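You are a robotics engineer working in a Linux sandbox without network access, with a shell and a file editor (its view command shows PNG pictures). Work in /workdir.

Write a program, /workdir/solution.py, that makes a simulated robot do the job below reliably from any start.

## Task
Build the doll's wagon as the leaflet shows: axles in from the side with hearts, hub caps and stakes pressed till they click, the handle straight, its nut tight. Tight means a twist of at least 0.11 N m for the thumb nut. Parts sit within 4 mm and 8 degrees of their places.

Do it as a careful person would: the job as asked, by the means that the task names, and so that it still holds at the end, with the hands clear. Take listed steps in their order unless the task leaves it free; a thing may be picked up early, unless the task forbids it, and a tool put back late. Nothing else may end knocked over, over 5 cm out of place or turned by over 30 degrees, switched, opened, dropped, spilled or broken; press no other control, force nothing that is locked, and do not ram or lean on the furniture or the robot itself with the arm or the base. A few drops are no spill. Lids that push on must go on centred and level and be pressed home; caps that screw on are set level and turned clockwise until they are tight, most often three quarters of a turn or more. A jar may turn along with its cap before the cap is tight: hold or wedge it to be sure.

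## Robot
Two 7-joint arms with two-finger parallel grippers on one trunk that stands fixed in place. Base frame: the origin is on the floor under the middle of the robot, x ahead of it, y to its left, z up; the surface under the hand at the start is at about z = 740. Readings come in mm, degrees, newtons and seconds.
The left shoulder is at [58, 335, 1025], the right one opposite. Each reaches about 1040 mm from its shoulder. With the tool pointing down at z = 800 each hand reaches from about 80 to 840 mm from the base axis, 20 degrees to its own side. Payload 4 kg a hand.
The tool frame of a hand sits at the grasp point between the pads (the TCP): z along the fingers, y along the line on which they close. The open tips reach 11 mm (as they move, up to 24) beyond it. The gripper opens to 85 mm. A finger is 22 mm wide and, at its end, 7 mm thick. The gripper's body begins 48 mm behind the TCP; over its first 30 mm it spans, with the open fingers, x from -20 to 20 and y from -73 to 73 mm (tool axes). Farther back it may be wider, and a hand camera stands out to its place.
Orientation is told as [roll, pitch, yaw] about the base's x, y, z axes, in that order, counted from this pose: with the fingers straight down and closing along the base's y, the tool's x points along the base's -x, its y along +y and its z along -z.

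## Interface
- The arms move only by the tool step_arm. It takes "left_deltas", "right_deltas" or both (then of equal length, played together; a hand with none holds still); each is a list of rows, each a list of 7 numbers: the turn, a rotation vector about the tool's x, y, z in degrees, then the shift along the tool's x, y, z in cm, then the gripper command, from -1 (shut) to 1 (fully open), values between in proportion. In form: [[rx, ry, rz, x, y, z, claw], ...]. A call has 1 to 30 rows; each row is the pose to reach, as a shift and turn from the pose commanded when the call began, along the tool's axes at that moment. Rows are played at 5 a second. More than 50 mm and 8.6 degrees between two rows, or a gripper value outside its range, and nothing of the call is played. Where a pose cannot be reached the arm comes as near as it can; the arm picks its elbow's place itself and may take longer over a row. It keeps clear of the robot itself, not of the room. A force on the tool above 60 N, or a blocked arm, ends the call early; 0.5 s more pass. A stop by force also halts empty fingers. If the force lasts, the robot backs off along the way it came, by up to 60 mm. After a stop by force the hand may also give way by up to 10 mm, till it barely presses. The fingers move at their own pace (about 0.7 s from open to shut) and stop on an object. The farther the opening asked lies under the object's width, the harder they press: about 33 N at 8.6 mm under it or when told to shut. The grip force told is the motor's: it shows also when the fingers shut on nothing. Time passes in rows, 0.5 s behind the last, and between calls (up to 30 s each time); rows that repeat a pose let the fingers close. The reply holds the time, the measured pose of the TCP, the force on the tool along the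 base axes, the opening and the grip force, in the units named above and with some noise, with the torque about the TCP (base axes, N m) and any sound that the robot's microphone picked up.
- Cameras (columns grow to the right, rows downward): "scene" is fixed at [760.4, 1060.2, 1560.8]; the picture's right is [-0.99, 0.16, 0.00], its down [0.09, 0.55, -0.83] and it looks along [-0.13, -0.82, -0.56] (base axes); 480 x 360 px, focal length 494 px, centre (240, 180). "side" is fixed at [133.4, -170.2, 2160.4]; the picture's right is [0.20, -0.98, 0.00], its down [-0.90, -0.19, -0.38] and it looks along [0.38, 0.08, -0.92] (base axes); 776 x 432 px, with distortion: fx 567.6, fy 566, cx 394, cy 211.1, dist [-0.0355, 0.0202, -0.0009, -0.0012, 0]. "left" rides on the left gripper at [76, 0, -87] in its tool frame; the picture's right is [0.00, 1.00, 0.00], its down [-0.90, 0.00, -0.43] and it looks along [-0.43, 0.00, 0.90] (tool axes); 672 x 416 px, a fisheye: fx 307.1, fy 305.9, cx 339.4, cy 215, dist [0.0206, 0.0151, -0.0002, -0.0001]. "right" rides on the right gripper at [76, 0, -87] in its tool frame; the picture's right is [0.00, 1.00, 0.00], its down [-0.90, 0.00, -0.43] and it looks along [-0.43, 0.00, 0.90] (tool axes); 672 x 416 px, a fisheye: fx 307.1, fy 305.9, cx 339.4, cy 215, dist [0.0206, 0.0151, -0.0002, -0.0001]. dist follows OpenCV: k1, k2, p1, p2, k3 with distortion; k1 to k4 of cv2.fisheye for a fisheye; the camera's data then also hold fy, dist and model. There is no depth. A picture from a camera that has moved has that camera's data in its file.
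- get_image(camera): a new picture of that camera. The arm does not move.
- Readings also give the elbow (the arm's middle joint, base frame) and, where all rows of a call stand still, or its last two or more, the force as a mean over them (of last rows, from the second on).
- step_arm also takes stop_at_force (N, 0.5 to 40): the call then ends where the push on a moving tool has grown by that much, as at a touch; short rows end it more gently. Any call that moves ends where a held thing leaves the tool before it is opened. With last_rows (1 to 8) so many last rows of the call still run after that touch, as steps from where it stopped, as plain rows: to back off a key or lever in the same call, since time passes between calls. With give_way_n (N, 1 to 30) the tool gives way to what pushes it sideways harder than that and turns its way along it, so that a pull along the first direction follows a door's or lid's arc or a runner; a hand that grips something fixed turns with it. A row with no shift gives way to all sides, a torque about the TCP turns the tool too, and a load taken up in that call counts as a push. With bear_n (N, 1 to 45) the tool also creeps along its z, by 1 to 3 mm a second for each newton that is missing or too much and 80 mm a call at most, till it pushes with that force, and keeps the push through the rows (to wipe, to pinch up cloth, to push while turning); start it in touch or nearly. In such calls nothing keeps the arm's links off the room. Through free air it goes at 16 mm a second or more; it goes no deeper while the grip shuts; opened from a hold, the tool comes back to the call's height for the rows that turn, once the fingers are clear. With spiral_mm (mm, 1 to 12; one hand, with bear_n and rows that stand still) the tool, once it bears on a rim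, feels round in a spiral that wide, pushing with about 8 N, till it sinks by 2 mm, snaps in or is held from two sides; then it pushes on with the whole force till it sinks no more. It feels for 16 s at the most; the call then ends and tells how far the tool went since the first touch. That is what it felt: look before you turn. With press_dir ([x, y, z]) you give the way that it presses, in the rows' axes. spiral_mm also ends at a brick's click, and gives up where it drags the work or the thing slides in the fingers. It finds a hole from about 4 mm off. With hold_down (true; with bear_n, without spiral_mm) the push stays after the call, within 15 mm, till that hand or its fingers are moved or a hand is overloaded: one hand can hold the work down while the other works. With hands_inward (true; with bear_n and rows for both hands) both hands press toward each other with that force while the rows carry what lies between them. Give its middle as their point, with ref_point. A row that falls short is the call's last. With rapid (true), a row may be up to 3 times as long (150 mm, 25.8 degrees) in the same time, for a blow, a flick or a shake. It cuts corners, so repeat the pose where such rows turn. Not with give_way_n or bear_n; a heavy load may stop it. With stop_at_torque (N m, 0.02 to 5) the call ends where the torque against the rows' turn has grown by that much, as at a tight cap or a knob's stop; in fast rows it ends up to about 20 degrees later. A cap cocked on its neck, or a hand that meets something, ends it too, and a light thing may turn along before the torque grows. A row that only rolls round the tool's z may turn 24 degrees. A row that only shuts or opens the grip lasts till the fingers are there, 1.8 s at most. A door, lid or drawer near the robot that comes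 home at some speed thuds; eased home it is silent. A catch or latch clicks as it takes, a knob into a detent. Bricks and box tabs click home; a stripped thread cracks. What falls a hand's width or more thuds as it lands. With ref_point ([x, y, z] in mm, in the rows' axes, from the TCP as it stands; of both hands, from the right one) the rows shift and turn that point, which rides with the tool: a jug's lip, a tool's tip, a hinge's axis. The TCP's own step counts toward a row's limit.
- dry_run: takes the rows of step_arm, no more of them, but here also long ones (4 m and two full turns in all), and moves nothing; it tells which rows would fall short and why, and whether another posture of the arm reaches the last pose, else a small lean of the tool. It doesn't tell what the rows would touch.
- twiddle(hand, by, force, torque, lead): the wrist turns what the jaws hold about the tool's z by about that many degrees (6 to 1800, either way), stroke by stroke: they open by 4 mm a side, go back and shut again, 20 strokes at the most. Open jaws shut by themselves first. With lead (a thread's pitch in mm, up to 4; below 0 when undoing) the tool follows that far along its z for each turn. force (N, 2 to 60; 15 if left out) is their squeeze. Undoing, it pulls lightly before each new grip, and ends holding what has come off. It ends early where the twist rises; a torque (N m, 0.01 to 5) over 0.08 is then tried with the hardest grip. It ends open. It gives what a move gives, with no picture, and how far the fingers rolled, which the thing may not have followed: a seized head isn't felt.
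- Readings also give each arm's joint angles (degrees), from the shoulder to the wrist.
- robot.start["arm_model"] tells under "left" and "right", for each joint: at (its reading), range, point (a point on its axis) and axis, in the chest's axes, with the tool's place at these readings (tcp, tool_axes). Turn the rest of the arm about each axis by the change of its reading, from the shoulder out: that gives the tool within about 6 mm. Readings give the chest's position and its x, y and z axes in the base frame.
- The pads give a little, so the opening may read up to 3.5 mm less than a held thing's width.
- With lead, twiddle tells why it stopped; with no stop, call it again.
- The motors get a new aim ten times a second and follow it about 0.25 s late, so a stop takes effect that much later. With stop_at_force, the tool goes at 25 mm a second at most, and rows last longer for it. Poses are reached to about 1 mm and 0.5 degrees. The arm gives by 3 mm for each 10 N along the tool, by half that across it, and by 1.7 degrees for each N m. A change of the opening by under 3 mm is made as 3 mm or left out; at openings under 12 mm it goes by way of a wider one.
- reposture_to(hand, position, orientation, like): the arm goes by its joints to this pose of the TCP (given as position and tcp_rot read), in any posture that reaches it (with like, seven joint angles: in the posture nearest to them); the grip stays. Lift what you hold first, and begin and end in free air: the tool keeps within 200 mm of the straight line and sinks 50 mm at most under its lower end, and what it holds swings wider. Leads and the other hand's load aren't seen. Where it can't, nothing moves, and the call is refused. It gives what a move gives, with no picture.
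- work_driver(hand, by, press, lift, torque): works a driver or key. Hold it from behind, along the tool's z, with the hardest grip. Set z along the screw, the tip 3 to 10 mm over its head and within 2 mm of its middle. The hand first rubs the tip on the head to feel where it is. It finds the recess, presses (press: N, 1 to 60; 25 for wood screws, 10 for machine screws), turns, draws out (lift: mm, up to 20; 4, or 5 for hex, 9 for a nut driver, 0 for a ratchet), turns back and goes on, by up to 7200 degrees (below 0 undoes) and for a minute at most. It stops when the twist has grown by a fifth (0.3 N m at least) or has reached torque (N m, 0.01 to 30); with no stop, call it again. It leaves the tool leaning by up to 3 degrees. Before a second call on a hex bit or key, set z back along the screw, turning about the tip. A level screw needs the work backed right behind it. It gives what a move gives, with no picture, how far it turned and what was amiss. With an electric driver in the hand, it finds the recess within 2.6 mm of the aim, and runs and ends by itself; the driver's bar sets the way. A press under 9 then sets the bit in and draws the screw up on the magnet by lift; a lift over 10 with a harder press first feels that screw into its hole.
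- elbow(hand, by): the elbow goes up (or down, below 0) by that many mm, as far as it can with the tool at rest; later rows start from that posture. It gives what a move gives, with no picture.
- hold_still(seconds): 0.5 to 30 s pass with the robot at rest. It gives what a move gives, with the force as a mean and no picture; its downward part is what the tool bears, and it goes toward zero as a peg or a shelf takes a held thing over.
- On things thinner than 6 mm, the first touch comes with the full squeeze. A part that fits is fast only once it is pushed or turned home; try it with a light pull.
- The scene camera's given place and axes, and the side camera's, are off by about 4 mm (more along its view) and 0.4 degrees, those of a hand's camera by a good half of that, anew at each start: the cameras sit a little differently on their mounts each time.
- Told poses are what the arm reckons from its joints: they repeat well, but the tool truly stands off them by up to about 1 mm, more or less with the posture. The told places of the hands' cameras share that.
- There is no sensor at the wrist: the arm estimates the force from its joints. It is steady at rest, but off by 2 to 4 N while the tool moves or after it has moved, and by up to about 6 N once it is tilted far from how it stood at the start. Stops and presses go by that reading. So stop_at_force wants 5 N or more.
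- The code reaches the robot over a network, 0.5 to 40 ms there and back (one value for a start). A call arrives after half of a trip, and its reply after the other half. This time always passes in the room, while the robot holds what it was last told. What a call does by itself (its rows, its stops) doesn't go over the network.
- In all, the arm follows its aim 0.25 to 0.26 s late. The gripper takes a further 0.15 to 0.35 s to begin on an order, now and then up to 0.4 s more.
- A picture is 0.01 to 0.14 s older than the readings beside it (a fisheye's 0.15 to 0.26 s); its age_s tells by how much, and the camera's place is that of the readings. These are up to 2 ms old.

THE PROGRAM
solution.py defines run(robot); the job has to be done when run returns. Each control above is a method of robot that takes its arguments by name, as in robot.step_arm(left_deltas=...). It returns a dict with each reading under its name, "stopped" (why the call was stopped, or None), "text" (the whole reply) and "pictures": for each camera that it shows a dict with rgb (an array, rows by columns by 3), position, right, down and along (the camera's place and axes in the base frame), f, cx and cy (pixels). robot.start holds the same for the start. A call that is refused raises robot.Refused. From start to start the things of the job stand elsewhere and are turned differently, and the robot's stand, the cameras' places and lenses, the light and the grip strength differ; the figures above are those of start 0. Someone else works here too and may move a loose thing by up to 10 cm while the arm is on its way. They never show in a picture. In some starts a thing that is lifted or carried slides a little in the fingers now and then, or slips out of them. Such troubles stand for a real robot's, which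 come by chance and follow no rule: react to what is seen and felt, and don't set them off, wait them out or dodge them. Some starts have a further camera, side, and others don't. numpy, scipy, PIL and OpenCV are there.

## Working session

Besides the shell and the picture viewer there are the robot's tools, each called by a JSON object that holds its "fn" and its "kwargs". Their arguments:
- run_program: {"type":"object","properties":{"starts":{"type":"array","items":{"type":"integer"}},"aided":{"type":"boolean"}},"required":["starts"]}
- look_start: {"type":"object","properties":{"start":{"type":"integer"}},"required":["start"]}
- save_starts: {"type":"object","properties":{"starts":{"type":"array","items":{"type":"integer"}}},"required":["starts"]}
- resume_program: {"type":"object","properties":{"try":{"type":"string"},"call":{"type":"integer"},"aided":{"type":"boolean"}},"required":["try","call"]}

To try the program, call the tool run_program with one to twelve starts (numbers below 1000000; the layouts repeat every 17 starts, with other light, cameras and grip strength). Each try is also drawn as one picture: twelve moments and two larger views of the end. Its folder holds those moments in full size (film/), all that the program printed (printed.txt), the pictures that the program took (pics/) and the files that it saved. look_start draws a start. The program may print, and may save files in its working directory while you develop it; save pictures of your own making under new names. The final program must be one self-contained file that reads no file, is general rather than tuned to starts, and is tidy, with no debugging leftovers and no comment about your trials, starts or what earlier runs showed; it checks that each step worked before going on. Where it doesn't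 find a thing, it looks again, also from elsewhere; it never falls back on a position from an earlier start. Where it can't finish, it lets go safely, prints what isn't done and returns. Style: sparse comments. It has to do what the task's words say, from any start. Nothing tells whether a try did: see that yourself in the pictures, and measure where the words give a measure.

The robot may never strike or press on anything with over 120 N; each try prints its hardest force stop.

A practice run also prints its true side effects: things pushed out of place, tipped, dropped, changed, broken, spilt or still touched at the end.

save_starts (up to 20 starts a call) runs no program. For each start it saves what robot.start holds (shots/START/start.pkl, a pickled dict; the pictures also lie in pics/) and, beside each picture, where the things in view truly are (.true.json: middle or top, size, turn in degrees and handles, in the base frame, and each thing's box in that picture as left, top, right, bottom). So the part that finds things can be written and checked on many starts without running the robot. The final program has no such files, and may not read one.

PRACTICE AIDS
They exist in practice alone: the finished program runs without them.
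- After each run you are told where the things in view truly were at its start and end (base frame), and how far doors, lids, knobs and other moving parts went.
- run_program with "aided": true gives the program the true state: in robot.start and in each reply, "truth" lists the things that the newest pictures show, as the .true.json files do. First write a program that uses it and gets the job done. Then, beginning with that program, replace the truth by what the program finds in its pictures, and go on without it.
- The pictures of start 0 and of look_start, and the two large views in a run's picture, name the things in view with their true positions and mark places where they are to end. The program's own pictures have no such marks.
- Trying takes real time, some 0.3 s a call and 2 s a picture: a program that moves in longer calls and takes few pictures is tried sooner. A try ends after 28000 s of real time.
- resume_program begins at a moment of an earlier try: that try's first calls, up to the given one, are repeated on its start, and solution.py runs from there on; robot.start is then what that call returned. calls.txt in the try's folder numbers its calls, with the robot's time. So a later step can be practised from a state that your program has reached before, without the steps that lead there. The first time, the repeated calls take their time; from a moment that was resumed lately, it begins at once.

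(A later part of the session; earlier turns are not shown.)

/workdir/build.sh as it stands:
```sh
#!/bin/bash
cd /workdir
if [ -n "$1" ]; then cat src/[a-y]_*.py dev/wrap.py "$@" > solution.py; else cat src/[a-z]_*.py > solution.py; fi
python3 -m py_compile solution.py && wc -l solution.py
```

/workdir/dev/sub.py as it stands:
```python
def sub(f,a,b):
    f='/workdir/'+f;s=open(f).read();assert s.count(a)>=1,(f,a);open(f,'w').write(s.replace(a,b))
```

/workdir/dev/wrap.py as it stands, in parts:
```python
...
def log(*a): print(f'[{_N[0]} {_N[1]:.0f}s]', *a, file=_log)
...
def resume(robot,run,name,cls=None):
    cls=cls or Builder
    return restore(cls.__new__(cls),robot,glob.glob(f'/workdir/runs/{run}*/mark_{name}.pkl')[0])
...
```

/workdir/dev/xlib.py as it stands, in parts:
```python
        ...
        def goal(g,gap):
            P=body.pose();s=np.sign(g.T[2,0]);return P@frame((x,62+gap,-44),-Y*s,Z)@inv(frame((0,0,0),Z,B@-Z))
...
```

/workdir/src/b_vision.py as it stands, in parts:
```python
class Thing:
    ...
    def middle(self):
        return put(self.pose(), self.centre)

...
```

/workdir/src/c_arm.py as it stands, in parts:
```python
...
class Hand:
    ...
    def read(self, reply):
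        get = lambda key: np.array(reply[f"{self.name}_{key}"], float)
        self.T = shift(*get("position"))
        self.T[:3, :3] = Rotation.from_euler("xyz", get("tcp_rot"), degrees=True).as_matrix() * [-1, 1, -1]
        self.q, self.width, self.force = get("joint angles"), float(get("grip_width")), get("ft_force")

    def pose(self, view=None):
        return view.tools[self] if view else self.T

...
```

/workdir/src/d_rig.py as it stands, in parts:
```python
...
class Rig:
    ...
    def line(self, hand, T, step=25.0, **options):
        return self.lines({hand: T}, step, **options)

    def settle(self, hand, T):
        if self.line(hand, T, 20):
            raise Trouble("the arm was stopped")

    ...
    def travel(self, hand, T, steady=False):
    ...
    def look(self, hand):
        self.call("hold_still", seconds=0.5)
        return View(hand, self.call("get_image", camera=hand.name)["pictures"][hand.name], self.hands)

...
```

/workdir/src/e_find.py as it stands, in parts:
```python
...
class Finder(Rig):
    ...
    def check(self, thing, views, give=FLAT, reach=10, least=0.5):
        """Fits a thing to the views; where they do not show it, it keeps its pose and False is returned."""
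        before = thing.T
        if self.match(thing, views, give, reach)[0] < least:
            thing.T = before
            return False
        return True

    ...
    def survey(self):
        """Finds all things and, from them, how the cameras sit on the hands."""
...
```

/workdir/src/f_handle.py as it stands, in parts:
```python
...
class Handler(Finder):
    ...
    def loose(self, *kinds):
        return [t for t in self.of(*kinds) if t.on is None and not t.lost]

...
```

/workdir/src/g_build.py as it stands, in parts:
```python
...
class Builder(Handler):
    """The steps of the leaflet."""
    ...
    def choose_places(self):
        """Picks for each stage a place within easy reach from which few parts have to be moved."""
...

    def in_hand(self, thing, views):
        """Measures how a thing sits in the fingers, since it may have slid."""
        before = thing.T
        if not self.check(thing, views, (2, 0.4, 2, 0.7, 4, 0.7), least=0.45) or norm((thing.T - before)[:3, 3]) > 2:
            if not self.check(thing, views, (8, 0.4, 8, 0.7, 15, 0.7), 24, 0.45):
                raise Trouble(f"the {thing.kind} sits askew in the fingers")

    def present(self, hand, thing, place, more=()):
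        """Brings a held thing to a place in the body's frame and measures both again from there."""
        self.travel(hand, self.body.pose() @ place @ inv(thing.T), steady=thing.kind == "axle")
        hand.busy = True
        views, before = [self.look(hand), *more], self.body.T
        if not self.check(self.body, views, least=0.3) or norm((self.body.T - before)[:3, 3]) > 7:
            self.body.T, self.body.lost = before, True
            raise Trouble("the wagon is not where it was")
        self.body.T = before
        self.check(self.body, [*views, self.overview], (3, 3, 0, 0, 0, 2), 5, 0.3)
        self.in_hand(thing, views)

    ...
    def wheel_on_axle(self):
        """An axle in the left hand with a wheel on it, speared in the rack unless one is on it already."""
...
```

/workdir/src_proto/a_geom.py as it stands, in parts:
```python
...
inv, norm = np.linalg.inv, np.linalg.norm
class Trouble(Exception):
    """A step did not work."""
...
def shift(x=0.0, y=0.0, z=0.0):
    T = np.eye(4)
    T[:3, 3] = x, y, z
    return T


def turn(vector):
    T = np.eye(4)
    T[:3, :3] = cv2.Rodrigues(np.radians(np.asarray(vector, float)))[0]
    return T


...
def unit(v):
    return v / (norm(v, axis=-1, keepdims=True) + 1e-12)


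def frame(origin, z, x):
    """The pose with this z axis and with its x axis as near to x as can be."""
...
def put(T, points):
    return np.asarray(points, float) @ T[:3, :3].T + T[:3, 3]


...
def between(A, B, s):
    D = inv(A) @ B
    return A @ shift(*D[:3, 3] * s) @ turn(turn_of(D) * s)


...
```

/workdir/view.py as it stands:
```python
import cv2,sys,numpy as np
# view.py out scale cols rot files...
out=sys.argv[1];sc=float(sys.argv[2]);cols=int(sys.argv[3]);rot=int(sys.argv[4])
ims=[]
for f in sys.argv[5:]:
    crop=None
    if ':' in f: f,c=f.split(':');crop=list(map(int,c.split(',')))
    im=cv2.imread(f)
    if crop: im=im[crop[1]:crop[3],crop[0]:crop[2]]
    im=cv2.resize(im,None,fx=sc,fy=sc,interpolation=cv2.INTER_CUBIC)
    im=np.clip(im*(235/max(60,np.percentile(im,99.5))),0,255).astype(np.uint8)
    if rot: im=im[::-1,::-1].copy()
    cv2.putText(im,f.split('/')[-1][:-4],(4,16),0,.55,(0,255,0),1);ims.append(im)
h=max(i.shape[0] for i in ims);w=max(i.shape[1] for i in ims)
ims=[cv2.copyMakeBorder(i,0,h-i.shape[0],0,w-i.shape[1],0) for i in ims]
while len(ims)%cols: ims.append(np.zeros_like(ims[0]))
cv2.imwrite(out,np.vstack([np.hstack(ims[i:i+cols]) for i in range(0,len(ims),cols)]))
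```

```bash
cd /workdir && for n in 3 8; do ./lg 038_start$n . 170 | grep -v '^\S* \S* hold' | sed -n '/take left axle/,$p' | sed -n '/insert left axle/,/STEP rear/p' | sed -n '/in_hand/,$p' | head -42; echo; done
```

```text
[127 293s] fit#16 in_hand axle on left q=0.64 ok moved [1. 0.1 1.9] [-0. -1. -0.1] true-[1 1 2] tilt89
[127 293s] fit#17 in_hand axle on left q=0.64 ok moved [ 2.9 0. -0. ] [-0. -0.5 -0. ] true-[0 4 2] tilt89
[128 296s] step_ r 3 [ 562.2 -202.3 857.4] w 55.3 F [-0.8 -0.1 -1.8] 
[129 297s] step_ r 4 [ 562.3 -201.4 857.4] w 55.3 F [-0.6 -0.3 -1.8] 
[131 298s] fit#18 reach body on - q=0.74 ok moved [1.1 0.2 0. ] [-0. 0. -0.1] true-[0 0 0] yaw-0.0 tilt180
[132 300s] step_ r 3 [ 562.3 -201.4 857.4] w 42.3 F [-0.6 -0.4 -1.8] 
[133 301s] step_ r 5 [ 560.3 -186.8 831.9] w 42.3 F [ 0.2 -0.3 0.2] 
[134 304s] step_ r 7 [ 557.4 -169.4 801. ] w 42.3 F [-0.8 -1. 0.9] {'stop_at_force': 12} 
[135 305s] step_ r 3 [ 557.1 -169.6 801.2] w 21.9 F [-0.8 -0.1 0.2] 
[137 306s] fit#19 fit_axle body on - q=0.38 ok moved [-4.4 1.9 -0. ] [-0. -0. 1.8] true-[ 4 -2 0] yaw-1.8 tilt180
[137 306s] > insert left axle [524.8 6. 821.9]
[138 308s] step_ l 5 [516.1 13.4 799.8] w 5.6 F [1.7 0.4 1. ] 
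[139 310s] step_ l 12 [519.6 0.3 799.2] w 5.6 F [1.1 0.2 0.8] {'stop_at_force': 5}  stopped in row 10 (left hand): FORCE
[140 312s] step_ l 6 [515.8 17.4 799.9] w 5.6 F [0.9 0.9 0.6] 
[141 314s] step_ l 4 [516.1 13.5 797.8] w 5.6 F [-0.1 0.7 1.1] 
[142 316s] step_ l 12 [519.9 -1.6 797.3] w 5.6 F [ 1. -0.3 0.9] {'stop_at_force': 5}  stopped in row 11 (left hand): FORCE
[143 318s] step_ l 10 [521.7 -6.9 798.1] w 5.6 F [1.4 0.8 1. ] {'stop_at_force': 8}  stopped in row 5 (left hand): FORCE
[144 320s] step_ l 3 [520.7 -6.9 798.3] w 20.1 F [0. 0.8 0.7] 
[145 321s] step_ l 6 [521.3 -5.2 863.7] w 20.1 F [1.1 1.9 0.3] 
[145 321s] > push_home left 
[146 323s] step_ l 3 [521.3 -5.6 863.3] w 0.0 F [1.5 2.1 0.6] 
[147 325s] step_ l 6 [506.7 57.5 850.8] w 0.0 F [0.4 1.2 1.7] 
[148 326s] step_ l 6 [506.8 57.5 799.8] w 0.0 F [ 0.7 -0.4 0.7] 
[149 332s] step_ l 23 [527. -40.2 800.2] w 0.0 F [1.6 0.7 1.4] {'stop_at_force': 9} 
[150 333s] step_ l 6 [528.8 -46.2 800.6] w 0.0 F [ 1.8 -0.7 0.4] {'stop_at_force': 6} 
[151 335s] step_ l 8 [528.7 -45.3 860.6] w 0.0 F [ 1.9 0. -0.3] 
[152 337s] step_ r 3 [ 560.2 -178.9 801.3] w 50.3 F [ 1.1 -1. -0.5] 
[153 339s] step_ r 6 [ 565.4 -210. 858.1] w 50.3 F [-1. 0.8 -2.8] 
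[154 342s] step_ l 13 [525.6 315.8 960.5] w 0.0 F [1.4 1.3 1.5] 
[155 345s] step_ l 12 [ 329.7 499.6 1001. ] w 0.0 F [1.6 0.3 1.7] 
[156 348s] step_ r 14 [ 537.3 -169.7 885.9] w 50.3 F [-1.2 -0.8 -0.4] 
[157 352s] step_ r 14 [ 521.8 -121.2 932.9] w 50.3 F [-0.5 0.3 -1.7] 
[158 354s] repos r 0 [ 522.2 -120.9 931.5] w 50.3 F [-1.1 0.9 -0.9] 
[160 355s] fit#20 see_body body on - q=0.78 ok moved [ 6.3 -11.2 0. ] [-0. 0. -1.8] true-[1 1 0] yaw-0.0 tilt180
[160 355s] fit#21 recognise body ok moved [ 0. -0. 0.] at [ 528.2 -152.7 767.9] true-[1 1 0] yaw-0.0 tilt180
[160 355s] fit#22 sits wheel on body q=0.56 ok moved [-3.6 -0.1 0.3] [-7.7 -0.3 0.5] true-[ -1 1 -14] tilt90
[160 355s] MARK 160 real 256 cpu 52
[160 355s] STEP rear axle

[137 296s] fit#18 in_hand axle on left q=0.73 ok moved [ 0.1 -0. 1.3] [-0. -2.6 0. ] true-[0 2 1] tilt90
[137 296s] fit#19 in_hand axle on left q=0.74 ok moved [-1.4 0. 0.7] [-0. 0.3 0. ] true-[0 1 2] tilt90
[138 299s] step_ r 3 [ 551.8 -215. 857.3] w 55.4 F [-1.5 3. 0.5] 
[139 300s] step_ r 4 [ 551.4 -215. 857.3] w 55.4 F [-1.1 2.8 -0.7] 
[141 301s] fit#20 reach body on - q=0.76 ok moved [-0.7 0.3 0. ] [-0. -0. 0.1] true-[1 0 0] yaw-0.3 tilt180
[142 302s] step_ r 3 [ 551.5 -214.9 857.7] w 42.5 F [-1.2 2.8 -0.6] 
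[143 304s] step_ r 5 [ 551. -199.2 832. ] w 42.5 F [0.1 3.2 0.4] 
[144 306s] step_ r 7 [ 551.6 -181.4 801.8] w 42.5 F [-1.9 1.7 1.2] {'stop_at_force': 12} 
[145 308s] step_ r 3 [ 551.6 -181.7 801.8] w 22.0 F [-1.9 2.2 0.2] 
[147 309s] fit#21 fit_axle body on - q=0.52 ok moved [-1.3 -1.5 0. ] [0. 0. 0.2] true-[1 1 0] yaw-0.5 tilt180
[147 309s] > insert left axle [551.7 0.7 822. ]
[148 310s] step_ l 5 [548.5 -3. 803. ] w 5.8 F [ 0.6 0.1 -1.1] 
[149 312s] step_ l 12 [549.2 -8.3 802.6] w 5.8 F [ 0.4 0.5 -0.9] {'stop_at_force': 5}  stopped in row 6 (left hand): FORCE
[150 314s] step_ l 5 [549. 0.4 803. ] w 5.8 F [ 0. -1.5 -0.9] 
[151 315s] step_ l 4 [549. -3.5 800.3] w 5.8 F [ 0.4 -0.7 0.3] 
[152 317s] step_ l 12 [549. -9.9 800.6] w 5.8 F [-1.2 0.6 -1.8] {'stop_at_force': 5}  stopped in row 7 (left hand): FORCE
[153 318s] step_ l 5 [549.3 1.2 800.8] w 5.8 F [-0.2 -2. -1.2] 
[154 320s] step_ l 4 [546.9 -3.5 802. ] w 5.8 F [ 0.6 0. -2.6] 
[155 322s] step_ l 12 [547.1 -12. 801.3] w 5.8 F [ 0.8 -0.3 -1. ] {'stop_at_force': 5}  stopped in row 8 (left hand): FORCE
[156 324s] step_ l 5 [546.8 0.6 801.3] w 5.8 F [ 0.4 -0.7 0.7] 
[157 325s] step_ l 4 [547.4 -2.8 804.3] w 5.8 F [-0.7 -1.9 -1.1] 
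[158 327s] step_ l 12 [546.6 -12.7 803.5] w 5.8 F [ 0.2 1.3 -1.1] {'stop_at_force': 5}  stopped in row 8 (left hand): FORCE
[159 328s] step_ l 5 [546.8 0.8 803.5] w 5.8 F [-0.1 -1.2 0.8] 
[160 330s] step_ l 4 [548.6 -3. 805.2] w 5.8 F [ 0.2 -0.3 -0.5] 
[161 332s] step_ l 12 [548.8 -14.7 804.8] w 5.8 F [ 0. 0.9 -0.8] {'stop_at_force': 5}  stopped in row 9 (left hand): FORCE
[162 334s] step_ l 5 [548.6 1.2 805.4] w 5.8 F [ 1.6 -0.9 1.1] 
[163 335s] step_ l 4 [550. -2.9 804.3] w 5.8 F [ 0.4 -0.1 -0.3] 
[164 338s] step_ l 12 [550.4 -16.6 804. ] w 5.8 F [-0.4 0.8 -0.7] {'stop_at_force': 5}  stopped in row 10 (left hand): FORCE
[165 339s] step_ l 6 [550.4 1.2 803.6] w 5.8 F [ 0.6 -0.5 -1. ] 
[166 341s] step_ l 4 [549.8 -3.3 802.2] w 5.8 F [-0.2 -0.5 -2.2] 
[167 343s] step_ l 12 [551. -18.3 801.3] w 5.8 F [ 0.5 1.5 -0.4] {'stop_at_force': 5}  stopped in row 11 (left hand): FORCE
[168 345s] step_ l 10 [551.7 -22.4 801.9] w 5.8 F [0. 1. 0.7] {'stop_at_force': 8}  stopped in row 5 (left hand): FORCE
[169 346s] step_ l 3 [550.4 -22.7 802.2] w 20.2 F [ 0.5 0.1 -0.6] 
[170 348s] step_ l 6 [551. -2.4 864.4] w 20.2 F [-0.2 -0.6 0.5] 
[170 348s] > push_home left 
[171 350s] step_ l 3 [550.9 -2.4 864.3] w 0.0 F [-0.4 -0.7 0.2] 
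[172 352s] step_ l 6 [548.6 45.1 850.5] w 0.0 F [ 0.7 -0.6 -1.3] 
[173 354s] step_ l 6 [548.1 44.1 800.2] w 0.0 F [0.1 0.3 0.6] 
[174 359s] step_ l 23 [549. -54.6 799.5] w 0.0 F [-0.1 0.3 0.4] {'stop_at_force': 9} 
[175 361s] step_ l 6 [549.1 -59.5 799.9] w 0.0 F [ 1. -0.8 -0.9] {'stop_at_force': 6} 
[176 363s] step_ l 8 [548.7 -59.9 860.2] w 0.0 F [ 0.4 0.2 -0.9] 
[177 364s] step_ r 3 [ 554.6 -196.8 801.5] w 50.4 F [-0.4 4.2 0. ] 
```

```bash
cd /workdir && for r in 013 014; do grep -E " insert | thread |TRUE wagon (wheel|axle)|fit#.* wheel on axle" runs/${r}_start0/log.txt | sed -e 's/  */ /g' -e 's/the force on the tool.*//' | cut -c1-120 | head -24; echo; done; python3 view.py v/a.png 0.5 3 0 runs/038_start8/fits/{018_0,018_1,021_0}.jpg runs/038_start3/fits/{017_0,019_0}.jpg runs/038_start0/fits/020_0.jpg
```

```text
[201 327s] fit#46 wheel on axle q=0.97 moved [-0.1 0.7 -0.8] [ 0.9 -1. -0.4] at [438.3 -22.5 822.3]
[202 327s] TRUE wagon axle [438.0, 12.0, 824.0] -180.0 90
[202 327s] TRUE wagon axle [701.0, 264.0, 761.0] -174.0 90
[217 349s] insert None
[218 349s] TRUE wagon axle [437.0, -48.0, 784.0] -179.0 90
[218 349s] TRUE wagon wheel [468.0, 244.0, 774.0] -74.0 90
[218 349s] TRUE wagon wheel [437.0, -84.0, 783.0] -180.0 90
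[218 349s] TRUE wagon wheel [522.0, 260.0, 774.0] -74.0 90
[218 349s] TRUE wagon wheel [544.0, 183.0, 774.0] -74.0 90
[234 369s] TRUE wagon axle [438.0, -57.0, 781.0] -170.0 87
[234 369s] TRUE wagon wheel [438.0, -91.0, 782.0] -180.0 90
[255 410s] thread None
[261 419s] fit#57 wheel on axle q=0.04 moved [ -0.1 0. -10.1] [ 0.1 -0.4 -0.1] at [421.7 229.5 858.1]
[271 438s] fit#60 wheel on axle q=0.84 moved [ 7.4 0.7 15.4] [ 0.9 -9.8 -3. ] at [563. -39.1 816.8]
[272 438s] TRUE wagon axle [562.0, 13.0, 824.0] -180.0 90
[287 461s] insert None
[288 461s] TRUE wagon axle [438.0, -57.0, 781.0] -170.0 88
[288 461s] TRUE wagon wheel [562.0, -91.0, 783.0] -180.0 90
[288 461s] TRUE wagon wheel [438.0, -91.0, 782.0] 180.0 89
[288 461s] TRUE wagon axle [562.0, -53.0, 784.0] -180.0 90
[302 479s] TRUE wagon axle [440.0, -63.0, 781.0] -170.0 87
[302 479s] TRUE wagon wheel [564.0, -98.0, 782.0] 180.0 90
[302 479s] TRUE wagon wheel [440.0, -96.0, 782.0] 179.0 88
[302 479s] TRUE wagon axle [563.0, -64.0, 781.0] -170.0 88

[163 284s] thread None
[169 294s] fit#41 wheel on axle q=0.91 moved [ 1.4 -0.2 -0.3] [ 0. -0.6 -0. ] at [435.1 150.9 891.5]
[179 310s] fit#42 wheel on axle q=1.00 moved [ 0.3 0.5 -1.2] [-0.3 -0.5 1.3] at [438.6 -8.2 822.9]
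[180 310s] TRUE wagon axle [438.0, 2.0, 824.0] 179.0 90
[180 310s] TRUE wagon axle [701.0, 264.0, 761.0] -174.0 90
[193 329s] insert None None
[194 329s] TRUE wagon axle [438.0, -75.0, 783.0] -180.0 90
[194 329s] TRUE wagon wheel [468.0, 244.0, 774.0] -74.0 90
[194 329s] TRUE wagon wheel [438.0, -86.0, 782.0] -180.0 90
[194 329s] TRUE wagon wheel [522.0, 260.0, 774.0] -74.0 90
[194 329s] TRUE wagon wheel [544.0, 183.0, 774.0] -74.0 90
[201 336s] TRUE wagon axle [438.0, -75.0, 783.0] -174.0 88
[213 355s] TRUE wagon axle [438.0, -151.0, 783.0] -179.0 90
[213 355s] TRUE wagon wheel [438.0, -89.0, 782.0] -180.0 90
[234 395s] thread None
[240 404s] fit#53 wheel on axle q=0.00 moved [0. 0. 0.] [0. 0. 0.] at [407.2 225.6 884.5]
[250 429s] fit#54 wheel on axle q=0.09 moved [-0.9 0.6 -0.3] [-0.3 0.5 -0.2] at [562. -10. 824.7]
[251 429s] TRUE wagon axle [561.0, 1.0, 824.0] 179.0 90
[267 452s] insert None None
[268 452s] TRUE wagon axle [438.0, -151.0, 784.0] -178.0 90
[268 452s] TRUE wagon wheel [562.0, -89.0, 782.0] 180.0 90
[268 452s] TRUE wagon wheel [438.0, -88.0, 782.0] 180.0 90
[268 452s] TRUE wagon axle [562.0, -75.0, 783.0] -180.0 90
[275 460s] TRUE wagon axle [438.0, -151.0, 784.0] -178.0 89
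```

View /workdir/v/a.png

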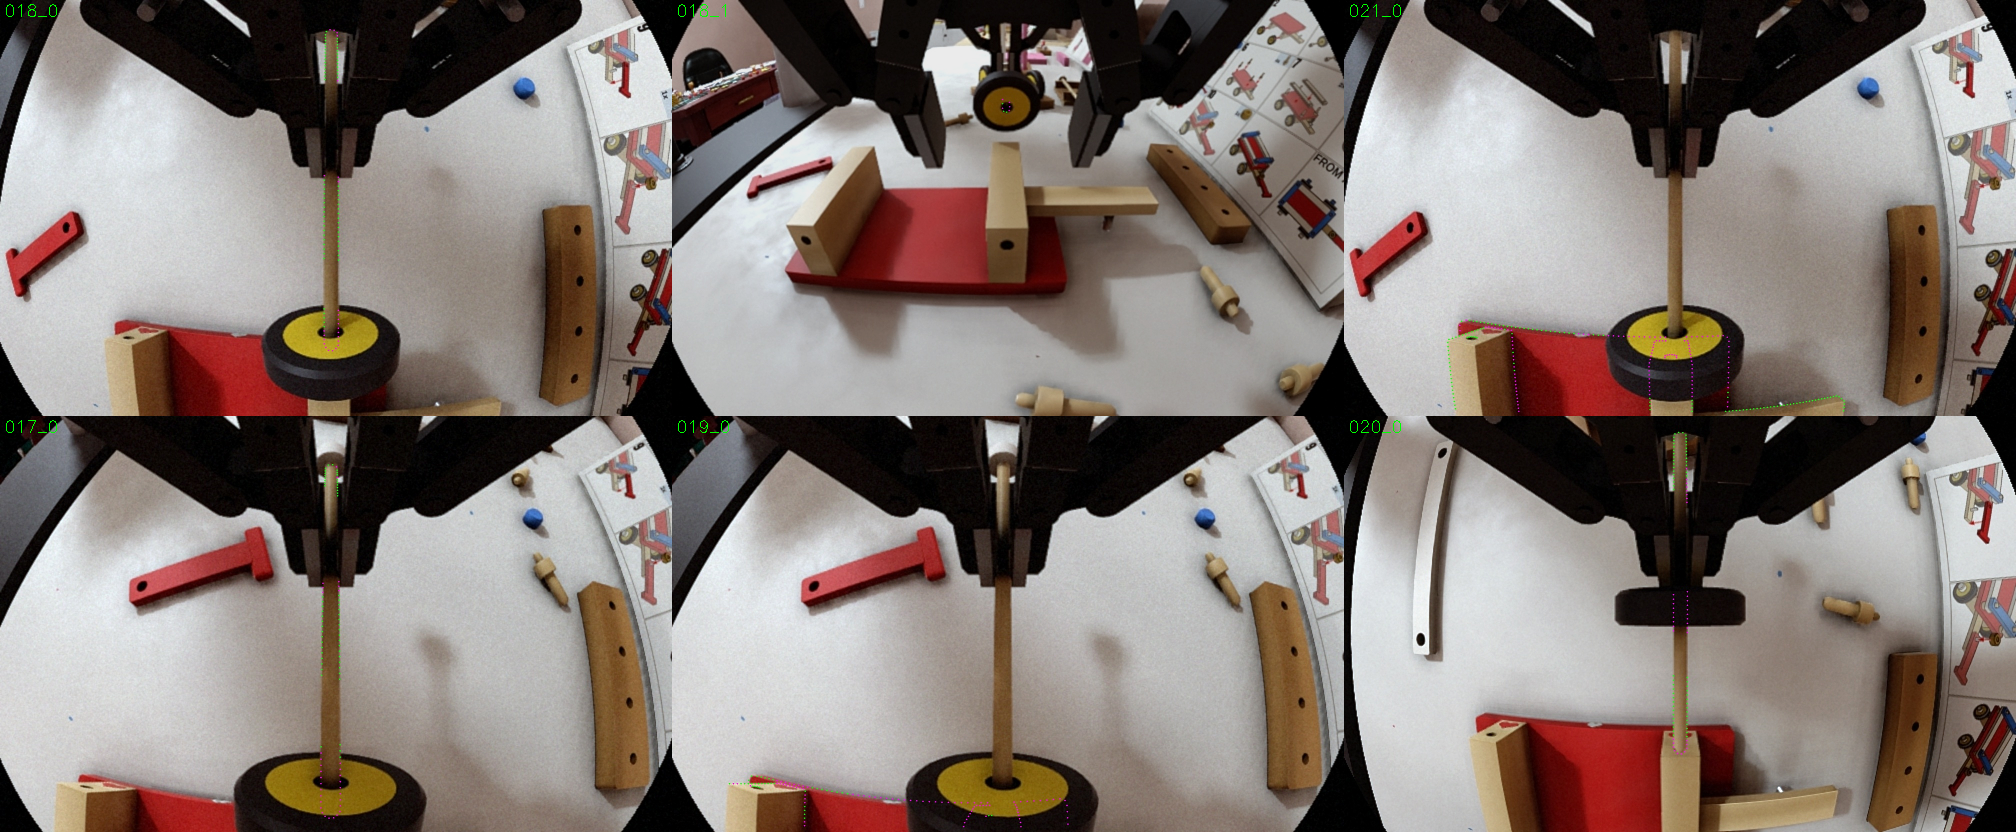

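```bash
cd /workdir && ls runs/038_start13/*.pkl; cat > dev/y2.py <<'E'
def tr(job,h,*names):
    job.look(h)
    for t in _truth:
        if any(n in t['name'] for n in names) and norm(t['centre']-h.T[:3,3])<130: log('TRUE',t['name'],t['centre'],t['yaw'],t['tilt'])
def ins(self,hand,thing,goal,way,start,slack,spread=2):
    T=goal@inv(thing.T);log('goal',goal[:3,3],way)
    self.settle(hand,shift(*-way*start)@T);tr(self,hand,'wheel','axle')
    for d in (24,18,13,9,4,0):
        self.line(hand,shift(*-way*d)@T,2.5,stop_at_force=5);log('past centre',21-d);tr(self,hand,'wheel','axle')
Builder.insert=ins
@guarded
def run(robot):
    job=resume(robot,'038_start13',glob.glob('/workdir/runs/038_start13/mark_[0-9]*')[0].split('_')[-1][:-4])
    axle,wheel=job.wheel_on_axle();L=job.left;tr(job,L,'wheel','axle')
    job.travel(L,job.body.pose()@shift(0,0,-150)@frame((100,0,0),-Y,-Z)@inv(axle.T)@turn(Y*5) if 0 else shift(520,0,950)@frame((0,0,0),-Y,Z)@inv(axle.T)@turn(Y*5),steady=True)
    for by in (20,10,10,10,10):
        job.settle(L,L.aim@turn(Y*by));tr(job,L,'wheel','axle')
E
./build.sh dev/y2.py
```

```text
runs/038_start13/mark_59.pkl
runs/038_start13/mark_survey.pkl
runs/038_start13/views.pkl
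2029 solution.py
```

{"fn": "resume_program", "kwargs": {"try": "038_start13", "call": 59, "aided": true}}

```text
start 13: the program ran to its end; ended at 212 s after 62 calls; force stops 0; side effects: wg axle is still touched; picture: runs/039_start13/film.png
truly, at the start (base frame, mm): doll wagon body middle [605.0, -65.0, 768.0], turned 94.0 degrees; wagon axle middle [690.0, 294.0, 761.0], turned 172.0 degrees; wagon wheel middle [420.0, 200.0, 774.0], turned -57.0 degrees; wagon wheel middle [464.0, 133.0, 774.0], turned -57.0 degrees; wagon axle middle [734.0, 288.0, 761.0], turned 172.0 degrees; wagon wheel middle [467.0, 230.0, 774.0], turned -57.0 degrees; wagon wheel middle [511.0, 163.0, 774.0], turned -57.0 degrees; long side rail middle [446.0, -196.0, 745.0], turned 96.0 degrees; short end rail middle [712.0, -293.0, 745.0], turned -115.0 degrees; long side rail middle [458.0, -421.0, 745.0], turned 135.0 degrees; short end rail middle [852.0, -316.0, 745.0], turned -169.0 degrees; wagon handle middle [555.0, -269.0, 744.0], turned -16.0 degrees; hub cap middle [698.0, -85.0, 746.0], turned 112.0 degrees; hub cap middle [742.0, 53.0, 746.0], turned -69.0 degrees; corner stake middle [668.0, -313.0, 748.0], turned 145.0 degrees; corner stake middle [488.0, -54.0, 748.0], turned -93.0 degrees
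truly, at the end (base frame, mm): doll wagon body middle [605.0, -65.0, 768.0], turned 94.0 degrees; wagon axle middle [522.0, 72.0, 972.0], turned -106.0 degrees; wagon wheel middle [426.0, 202.0, 774.0], turned -52.0 degrees; wagon wheel middle [522.0, 40.0, 1045.0], turned 162.0 degrees; wagon axle middle [734.0, 288.0, 761.0], turned 172.0 degrees; wagon wheel middle [469.0, 237.0, 774.0], turned -52.0 degrees; wagon wheel middle [520.0, 173.0, 774.0], turned -52.0 degrees; long side rail middle [446.0, -196.0, 745.0], turned 96.0 degrees; short end rail middle [712.0, -293.0, 745.0], turned -115.0 degrees; long side rail middle [458.0, -421.0, 745.0], turned 135.0 degrees; short end rail middle [852.0, -316.0, 745.0], turned -169.0 degrees; wagon handle middle [555.0, -269.0, 744.0], turned -16.0 degrees; hub cap middle [698.0, -85.0, 746.0], turned 112.0 degrees; hub cap middle [742.0, 53.0, 746.0], turned -69.0 degrees; corner stake middle [668.0, -313.0, 748.0], turned 145.0 degrees; corner stake middle [488.0, -54.0, 748.0], turned -93.0 degrees
```

```bash
cd /workdir && ./lg 039 . 130 | grep -v '^\S* \S* hold' | sed -n '/goal/,$p' | grep -v "511.0\|420.0\|467.0" | head -60; ls runs/039*/pics | grep left.png | tr '\n' ' '
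```

```text
[77 163s] goal [482.7 144.6 774. ] [0.8 0.6 0. ]
[78 165s] step_ l 6 [379.9 71.3 791.1] w 5.6 F [ 1.5 -1.1 1. ] 
[80 166s] TRUE wagon axle [386.0, 81.0, 774.0] -146.0 91
[80 166s] TRUE wagon wheel [464.0, 133.0, 774.0] -57.0 90
[81 168s] step_ l 7 [388.6 76.8 791.6] w 5.6 F [ 1. -1.4 1.8] {'stop_at_force': 5} 
[81 168s] past centre -3
[83 169s] TRUE wagon axle [395.0, 86.0, 774.0] -145.0 91
[84 171s] step_ l 6 [392.6 79.4 791.6] w 5.6 F [-0.3 -2. 1.4] {'stop_at_force': 5} 
[84 171s] past centre 3
[86 172s] TRUE wagon axle [400.0, 90.0, 775.0] 18.0 89
[86 172s] TRUE wagon wheel [421.0, 200.0, 774.0] -56.0 90
[86 172s] TRUE wagon wheel [470.0, 136.0, 774.0] -56.0 107
[87 174s] step_ l 5 [397.9 82.9 791.8] w 5.6 F [ 1.3 -1.6 -0.2] {'stop_at_force': 5} 
[87 174s] past centre 8
[89 175s] TRUE wagon axle [404.0, 92.0, 774.0] 19.0 89
[89 175s] TRUE wagon wheel [421.0, 200.0, 774.0] -56.0 90
[89 175s] TRUE wagon wheel [470.0, 136.0, 774.0] -56.0 107
[90 176s] step_ l 5 [400.6 84.8 792. ] w 5.6 F [-0.6 -3.6 1.9] {'stop_at_force': 5} 
[90 176s] past centre 12
[92 177s] TRUE wagon axle [407.0, 94.0, 775.0] 21.0 89
[92 177s] TRUE wagon wheel [422.0, 200.0, 774.0] -55.0 90
[92 177s] TRUE wagon wheel [473.0, 138.0, 775.0] -55.0 108
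[93 179s] step_ l 5 [405.4 87.6 791.7] w 5.6 F [-0.4 -3.8 2.8] {'stop_at_force': 5} 
[93 179s] past centre 17
[95 180s] TRUE wagon axle [412.0, 97.0, 774.0] 32.0 89
[95 180s] TRUE wagon wheel [424.0, 201.0, 774.0] -54.0 90
[95 180s] TRUE wagon wheel [477.0, 141.0, 775.0] -53.0 108
[96 181s] step_ l 5 [408.5 89.8 792. ] w 5.6 F [ 0.2 -3. 2.5] {'stop_at_force': 5} 
[96 181s] past centre 21
[98 182s] TRUE wagon axle [415.0, 100.0, 775.0] 34.0 89
[98 182s] TRUE wagon wheel [426.0, 202.0, 774.0] -52.0 90
[98 182s] TRUE wagon wheel [480.0, 143.0, 776.0] -52.0 107
[99 184s] step_ l 5 [408.9 90.2 816.4] w 5.6 F [ 0.7 -0.3 -0.4] 
[100 186s] step_ l 8 [408.6 90. 886.6] w 5.6 F [ 0.8 -0.2 1. ] 
[102 187s] TRUE wagon axle [417.0, 101.0, 870.0] 34.0 83
[102 187s] TRUE wagon wheel [483.0, 142.0, 879.0] -55.0 100
[103 189s] step_ l 6 [408.8 90.2 946.7] w 5.6 F [ 0.9 -0.9 0.2] 
[104 192s] step_ l 13 [465.2 91.2 957.2] w 5.6 F [-1.7 -0.7 -1.1] 
[105 195s] step_ l 13 [520. 91.7 967.8] w 5.6 F [-1.9 -1.3 -1.3] 
[106 199s] repos l 0 [520.7 92. 968.2] w 5.6 F [-0.8 -0.2 -1.9] 
[107 201s] step_ l 6 [520.4 92.1 967.6] w 5.6 F [-0.8 -0.1 -2.6] 
[109 202s] TRUE wagon axle [520.0, 73.0, 958.0] -121.0 63
[109 202s] TRUE wagon wheel [520.0, 2.0, 993.0] 178.0 83
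[110 203s] step_ l 5 [520.2 92.2 968. ] w 5.6 F [-0.8 -0.8 -1.8] 
[112 204s] TRUE wagon axle [520.0, 72.0, 961.0] -114.0 53
[112 204s] TRUE wagon wheel [521.0, 8.0, 1008.0] 173.0 73
[113 206s] step_ l 5 [520.7 92.1 968. ] w 5.6 F [-2.3 0.2 -1.9] 
[115 207s] TRUE wagon axle [521.0, 71.0, 965.0] -110.0 43
[115 207s] TRUE wagon wheel [521.0, 16.0, 1022.0] 169.0 63
[116 208s] step_ l 5 [520.8 92.5 967.5] w 5.6 F [-1.8 -0.6 -0.9] 
[118 210s] TRUE wagon axle [521.0, 71.0, 968.0] -108.0 33
[118 210s] TRUE wagon wheel [522.0, 27.0, 1034.0] 165.0 53
[119 211s] step_ l 5 [520.7 92.4 967. ] w 5.6 F [-0.7 0.1 -1.8] 
[121 212s] TRUE wagon axle [522.0, 72.0, 972.0] -106.0 23
[121 212s] TRUE wagon wheel [522.0, 40.0, 1045.0] 162.0 43
075_left.png 083_left.png 097_left.png 100_left.png 104_left.png 107_left.png 110_left.png 114_left.png 117_left.png 120_left.png 125_left.png 133_left.png 136_left.png 139_left.png 142_left.png 146_left.png 
```

```bash
cd /workdir && python3 view.py v/a.png 3.5 4 1 runs/039_start13/pics/{097,100,104,107,110,114,120,125}_left.png:270,20,410,160
```

```text
(no output)
```

View /workdir/v/a.png

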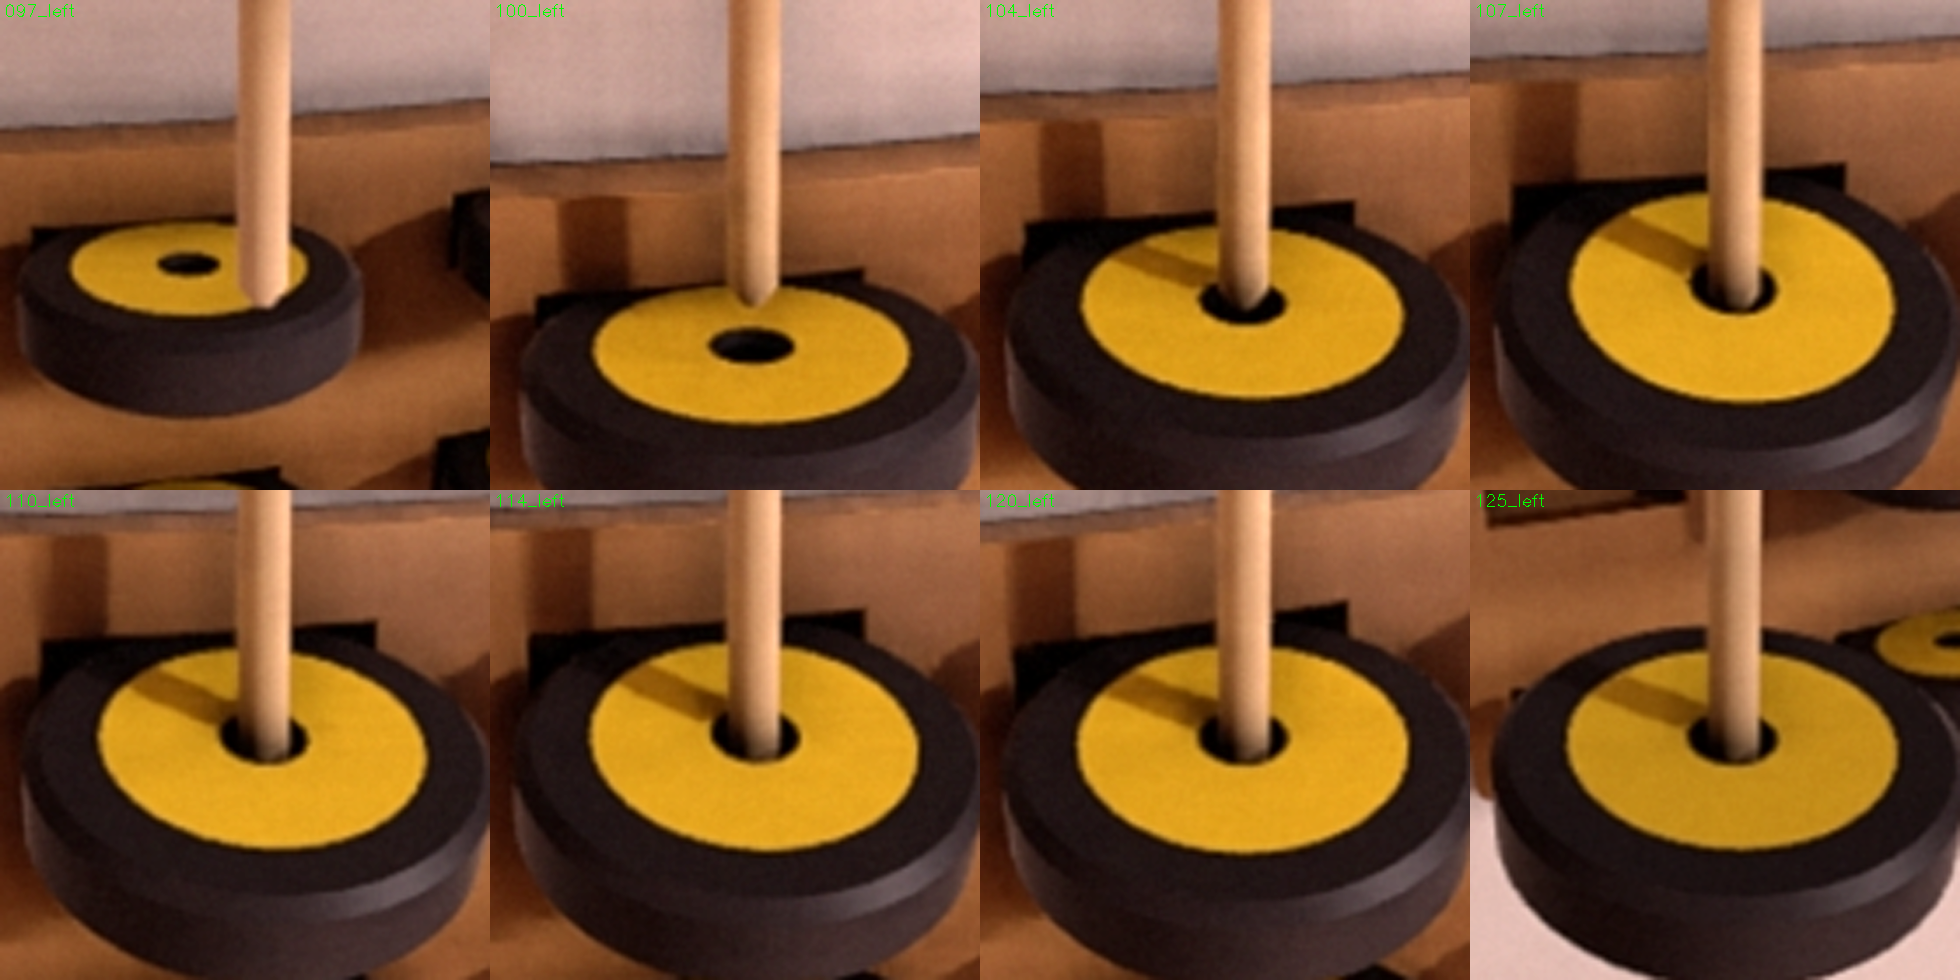

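```bash
cd /workdir && python3 - <<'E'
exec(open('dev/sub.py').read())
s=open('src/g_build.py').read()
a=s.index('    def in_hand(');b=s.index('    def present(')
s=s[:a]+'''    def in_hand(self, thing, views):
        """Measures how a thing sits in the fingers, since it may have slid; one view is only half believed."""
        before, corners = thing.T, np.vstack([s.corners for s in thing.solids])
        seen = self.check(thing, views, (2, 0.4, 2, 0.7, 3, 0.7), least=0.45)
        if seen and norm(put(thing.T - before, corners), axis=1).max() < 3:
            thing.T = between(before, thing.T, len(views) / 2)
        elif not self.check(thing, views, (8, 0.4, 8, 0.7, 15, 0.7), 24, 0.45):
            raise Trouble(f"the {thing.kind} sits askew in the fingers")

'''+s[b:]
open('src/g_build.py','w').write(s)
E
cat > dev/y2.py <<'E'
def tr(job,h,*names):
    job.look(h);return [t for t in _truth if any(n in t['name'] for n in names)]
class Done(Exception): pass
def ins(self,hand,thing,goal,way,start,slack,spread=2):
    wheel=min(self.loose('wheel'),key=lambda w:norm(w.middle()-goal[:3,3]));x0=goal[:3,0]
    for p,dz in ((8,.7),(8,2),(8,-.7),(0,1.2),(12,1)):
        n=unit(wheel.pose()[:3,2]*[1,1,0]);n=n*np.sign(n@way);face=wheel.middle()-7*n+dz*Z
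        d=lambda a:unit(n-Z*np.tan(np.radians(a)))
        at=lambda s:frame(face+d(p*.62)*s,d(p),x0)@inv(thing.T)
        self.settle(hand,at(-8));w0=min(tr(self,hand,'wheel'),key=lambda t:norm(t['centre']-face))
        r=self.line(hand,at(25),2.5,stop_at_force=5);T=tr(self,hand,'wheel','axle');w=min((t for t in T if 'wheel' in t['name']),key=lambda t:norm(t['centre']-face))
        print(p,dz,'moved',round(np.subtract(w['centre'],w0['centre'])@n),'tilt',w0['tilt'],w['tilt'],'axle',[t['tilt'] for t in T if 'axle' in t['name']][:1],bool(r))
        self.line(hand,at(-14),2.5);v=self.look(hand);self.check(wheel,[v],(8,8,.3,8,8,8),25);self.check(wheel,[v],(3,3,.3,3,3,3))
    raise Done
Builder.insert=ins
@guarded
def run(robot):
    job=Builder(robot);job.survey();job.choose_places()
    try: job.wheel_on_axle()
    except Done: pass
E
./build.sh dev/y2.py
```

```text
2034 solution.py
```

{"fn": "run_program", "kwargs": {"starts": [13,3,10], "aided": true}}

```text
start 13: the program ran to its end; ended at 225 s after 123 calls; force stops 0; side effects: wg axle is still touched; picture: runs/040_start13/film.png
truly, at the start (base frame, mm): doll wagon body middle [605.0, -65.0, 768.0], turned 94.0 degrees; wagon axle middle [690.0, 294.0, 761.0], turned 172.0 degrees; wagon wheel middle [420.0, 200.0, 774.0], turned -57.0 degrees; wagon wheel middle [464.0, 133.0, 774.0], turned -57.0 degrees; wagon axle middle [734.0, 288.0, 761.0], turned 172.0 degrees; wagon wheel middle [467.0, 230.0, 774.0], turned -57.0 degrees; wagon wheel middle [511.0, 163.0, 774.0], turned -57.0 degrees; long side rail middle [446.0, -196.0, 745.0], turned 96.0 degrees; short end rail middle [712.0, -293.0, 745.0], turned -115.0 degrees; long side rail middle [458.0, -421.0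, 745.0], turned 135.0 degrees; short end rail middle [852.0, -316.0, 745.0], turned -169.0 degrees; wagon handle middle [555.0, -269.0, 744.0], turned -16.0 degrees; hub cap middle [698.0, -85.0, 746.0], turned 112.0 degrees; hub cap middle [742.0, 53.0, 746.0], turned -69.0 degrees; corner stake middle [668.0, -313.0, 748.0], turned 145.0 degrees; corner stake middle [488.0, -54.0, 748.0], turned -93.0 degrees
truly, at the end (base frame, mm): doll wagon body middle [605.0, -65.0, 768.0], turned 94.0 degrees; wagon axle middle [381.0, 79.0, 793.0], turned -143.0 degrees; wagon wheel middle [401.0, 187.0, 774.0], turned -65.0 degrees; wagon wheel middle [441.0, 116.0, 782.0], turned -58.0 degrees; wagon axle middle [734.0, 288.0, 761.0], turned 172.0 degrees; wagon wheel middle [451.0, 213.0, 774.0], turned -62.0 degrees; wagon wheel middle [489.0, 141.0, 774.0], turned -62.0 degrees; long side rail middle [446.0, -196.0, 745.0], turned 96.0 degrees; short end rail middle [712.0, -293.0, 745.0], turned -115.0 degrees; long side rail middle [458.0, -421.0, 745.0], turned 135.0 degrees; short end rail middle [852.0, -316.0, 745.0], turned -169.0 degrees; wagon handle middle [555.0, -269.0, 744.0], turned -16.0 degrees; hub cap middle [698.0, -85.0, 746.0], turned 112.0 degrees; hub cap middle [742.0, 53.0, 746.0], turned -69.0 degrees; corner stake middle [668.0, -313.0, 748.0], turned 145.0 degrees; corner stake middle [488.0, -54.0, 748.0], turned -93.0 degrees
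8 0.7 moved 0 tilt 90 91 axle [98] False
8 2 moved -38 tilt 90 102 axle [98] True
8 -0.7 moved -36 tilt 90 100 axle [97] True
0 1.2 moved -23 tilt 90 96 axle [89] False
12 1 moved 9 tilt 98 101 axle [98] True

start 3: the program ran to its end; ended at 213 s after 120 calls; force stops 0; side effects: wg axle is still touched; picture: runs/040_start3/film.png
truly, at the start (base frame, mm): doll wagon body middle [605.0, 49.0, 768.0], turned 90.0 degrees; wagon axle middle [700.0, 371.0, 761.0], turned -175.0 degrees; wagon wheel middle [501.0, 398.0, 774.0], turned -103.0 degrees; wagon wheel middle [484.0, 320.0, 774.0], turned -103.0 degrees; wagon axle middle [744.0, 375.0, 761.0], turned -175.0 degrees; wagon wheel middle [556.0, 386.0, 774.0], turned -103.0 degrees; wagon wheel middle [538.0, 308.0, 774.0], turned -103.0 degrees; long side rail middle [540.0, -224.0, 745.0], turned 8.0 degrees; short end rail middle [651.0, -372.0, 745.0], turned -147.0 degrees; long side rail middle [554.0, -300.0, 745.0], turned 178.0 degrees; short end rail middle [706.0, -192.0, 745.0], turned 61.0 degrees; wagon handle middle [416.0, 49.0, 744.0], turned 28.0 degrees; hub cap middle [689.0, 163.0, 746.0], turned -18.0 degrees; hub cap middle [506.0, 198.0, 746.0], turned -82.0 degrees; corner stake middle [691.0, 228.0, 748.0], turned -6.0 degrees; corner stake middle [438.0, 179.0, 748.0], turned 131.0 degrees
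truly, at the end (base frame, mm): doll wagon body middle [605.0, 49.0, 768.0], turned 90.0 degrees; wagon axle middle [654.0, 363.0, 793.0], turned -13.0 degrees; wagon wheel middle [540.0, 394.0, 774.0], turned -110.0 degrees; wagon wheel middle [513.0, 321.0, 774.0], turned -110.0 degrees; wagon axle middle [744.0, 375.0, 761.0], turned -175.0 degrees; wagon wheel middle [593.0, 377.0, 780.0], turned -107.0 degrees; wagon wheel middle [567.0, 301.0, 774.0], turned -112.0 degrees; long side rail middle [540.0, -224.0, 745.0], turned 8.0 degrees; short end rail middle [651.0, -372.0, 745.0], turned -147.0 degrees; long side rail middle [554.0, -300.0, 745.0], turned 178.0 degrees; short end rail middle [706.0, -192.0, 745.0], turned 61.0 degrees; wagon handle middle [416.0, 49.0, 744.0], turned 28.0 degrees; hub cap middle [689.0, 163.0, 746.0], turned -18.0 degrees; hub cap middle [506.0, 198.0, 746.0], turned -82.0 degrees; corner stake middle [691.0, 228.0, 748.0], turned -6.0 degrees; corner stake middle [438.0, 179.0, 748.0], turned 131.0 degrees
8 0.7 moved 0 tilt 90 89 axle [98] False
8 2 moved -41 tilt 90 78 axle [98] True
8 -0.7 moved -33 tilt 90 78 axle [98] True
0 1.2 moved -42 tilt 90 86 axle [90] True
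12 1 moved 6 tilt 80 74 axle [102] True

start 10: the program ran to its end; ended at 216 s after 122 calls; force stops 0; side effects: wg axle is still touched; picture: runs/040_start10/film.png
truly, at the start (base frame, mm): doll wagon body middle [616.0, -53.0, 768.0], turned 91.0 degrees; wagon axle middle [656.0, 201.0, 761.0], turned 165.0 degrees; wagon wheel middle [526.0, 277.0, 774.0], turned -89.0 degrees; wagon wheel middle [528.0, 197.0, 774.0], turned -89.0 degrees; wagon axle middle [698.0, 190.0, 761.0], turned 165.0 degrees; wagon wheel middle [582.0, 278.0, 774.0], turned -89.0 degrees; wagon wheel middle [584.0, 198.0, 774.0], turned -89.0 degrees; long side rail middle [567.0, -395.0, 745.0], turned 1.0 degrees; short end rail middle [839.0, -437.0, 745.0], turned -21.0 degrees; long side rail middle [442.0, -483.0, 745.0], turned 9.0 degrees; short end rail middle [647.0, -525.0, 745.0], turned -124.0 degrees; wagon handle middle [456.0, -235.0, 744.0], turned -154.0 degrees; hub cap middle [807.0, 164.0, 746.0], turned 170.0 degrees; hub cap middle [443.0, 203.0, 746.0], turned -60.0 degrees; corner stake middle [549.0, -340.0, 748.0], turned -141.0 degrees; corner stake middle [462.0, -8.0, 748.0], turned -136.0 degrees
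truly, at the end (base frame, mm): doll wagon body middle [616.0, -53.0, 768.0], turned 91.0 degrees; wagon axle middle [427.0, 274.0, 795.0], turned -179.0 degrees; wagon wheel middle [499.0, 276.0, 780.0], turned -84.0 degrees; wagon wheel middle [509.0, 197.0, 774.0], turned -81.0 degrees; wagon axle middle [698.0, 190.0, 761.0], turned 165.0 degrees; wagon wheel middle [555.0, 281.0, 774.0], turned -83.0 degrees; wagon wheel middle [565.0, 205.0, 774.0], turned -83.0 degrees; long side rail middle [567.0, -395.0, 745.0], turned 1.0 degrees; short end rail middle [839.0, -437.0, 745.0], turned -21.0 degrees; long side rail middle [442.0, -483.0, 745.0], turned 9.0 degrees; short end rail middle [647.0, -525.0, 745.0], turned -124.0 degrees; wagon handle middle [456.0, -235.0, 744.0], turned -154.0 degrees; hub cap middle [807.0, 164.0, 746.0], turned 170.0 degrees; hub cap middle [443.0, 203.0, 746.0], turned -60.0 degrees; corner stake middle [549.0, -340.0, 748.0], turned -141.0 degrees; corner stake middle [462.0, -8.0, 748.0], turned -136.0 degrees
8 0.7 moved 6 tilt 90 107 axle [98] False
8 2 moved 8 tilt 104 101 axle [98] True
8 -0.7 moved 7 tilt 102 101 axle [98] True
0 1.2 moved 8 tilt 96 93 axle [90] True
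12 1 moved 5 tilt 99 105 axle [102] True
```

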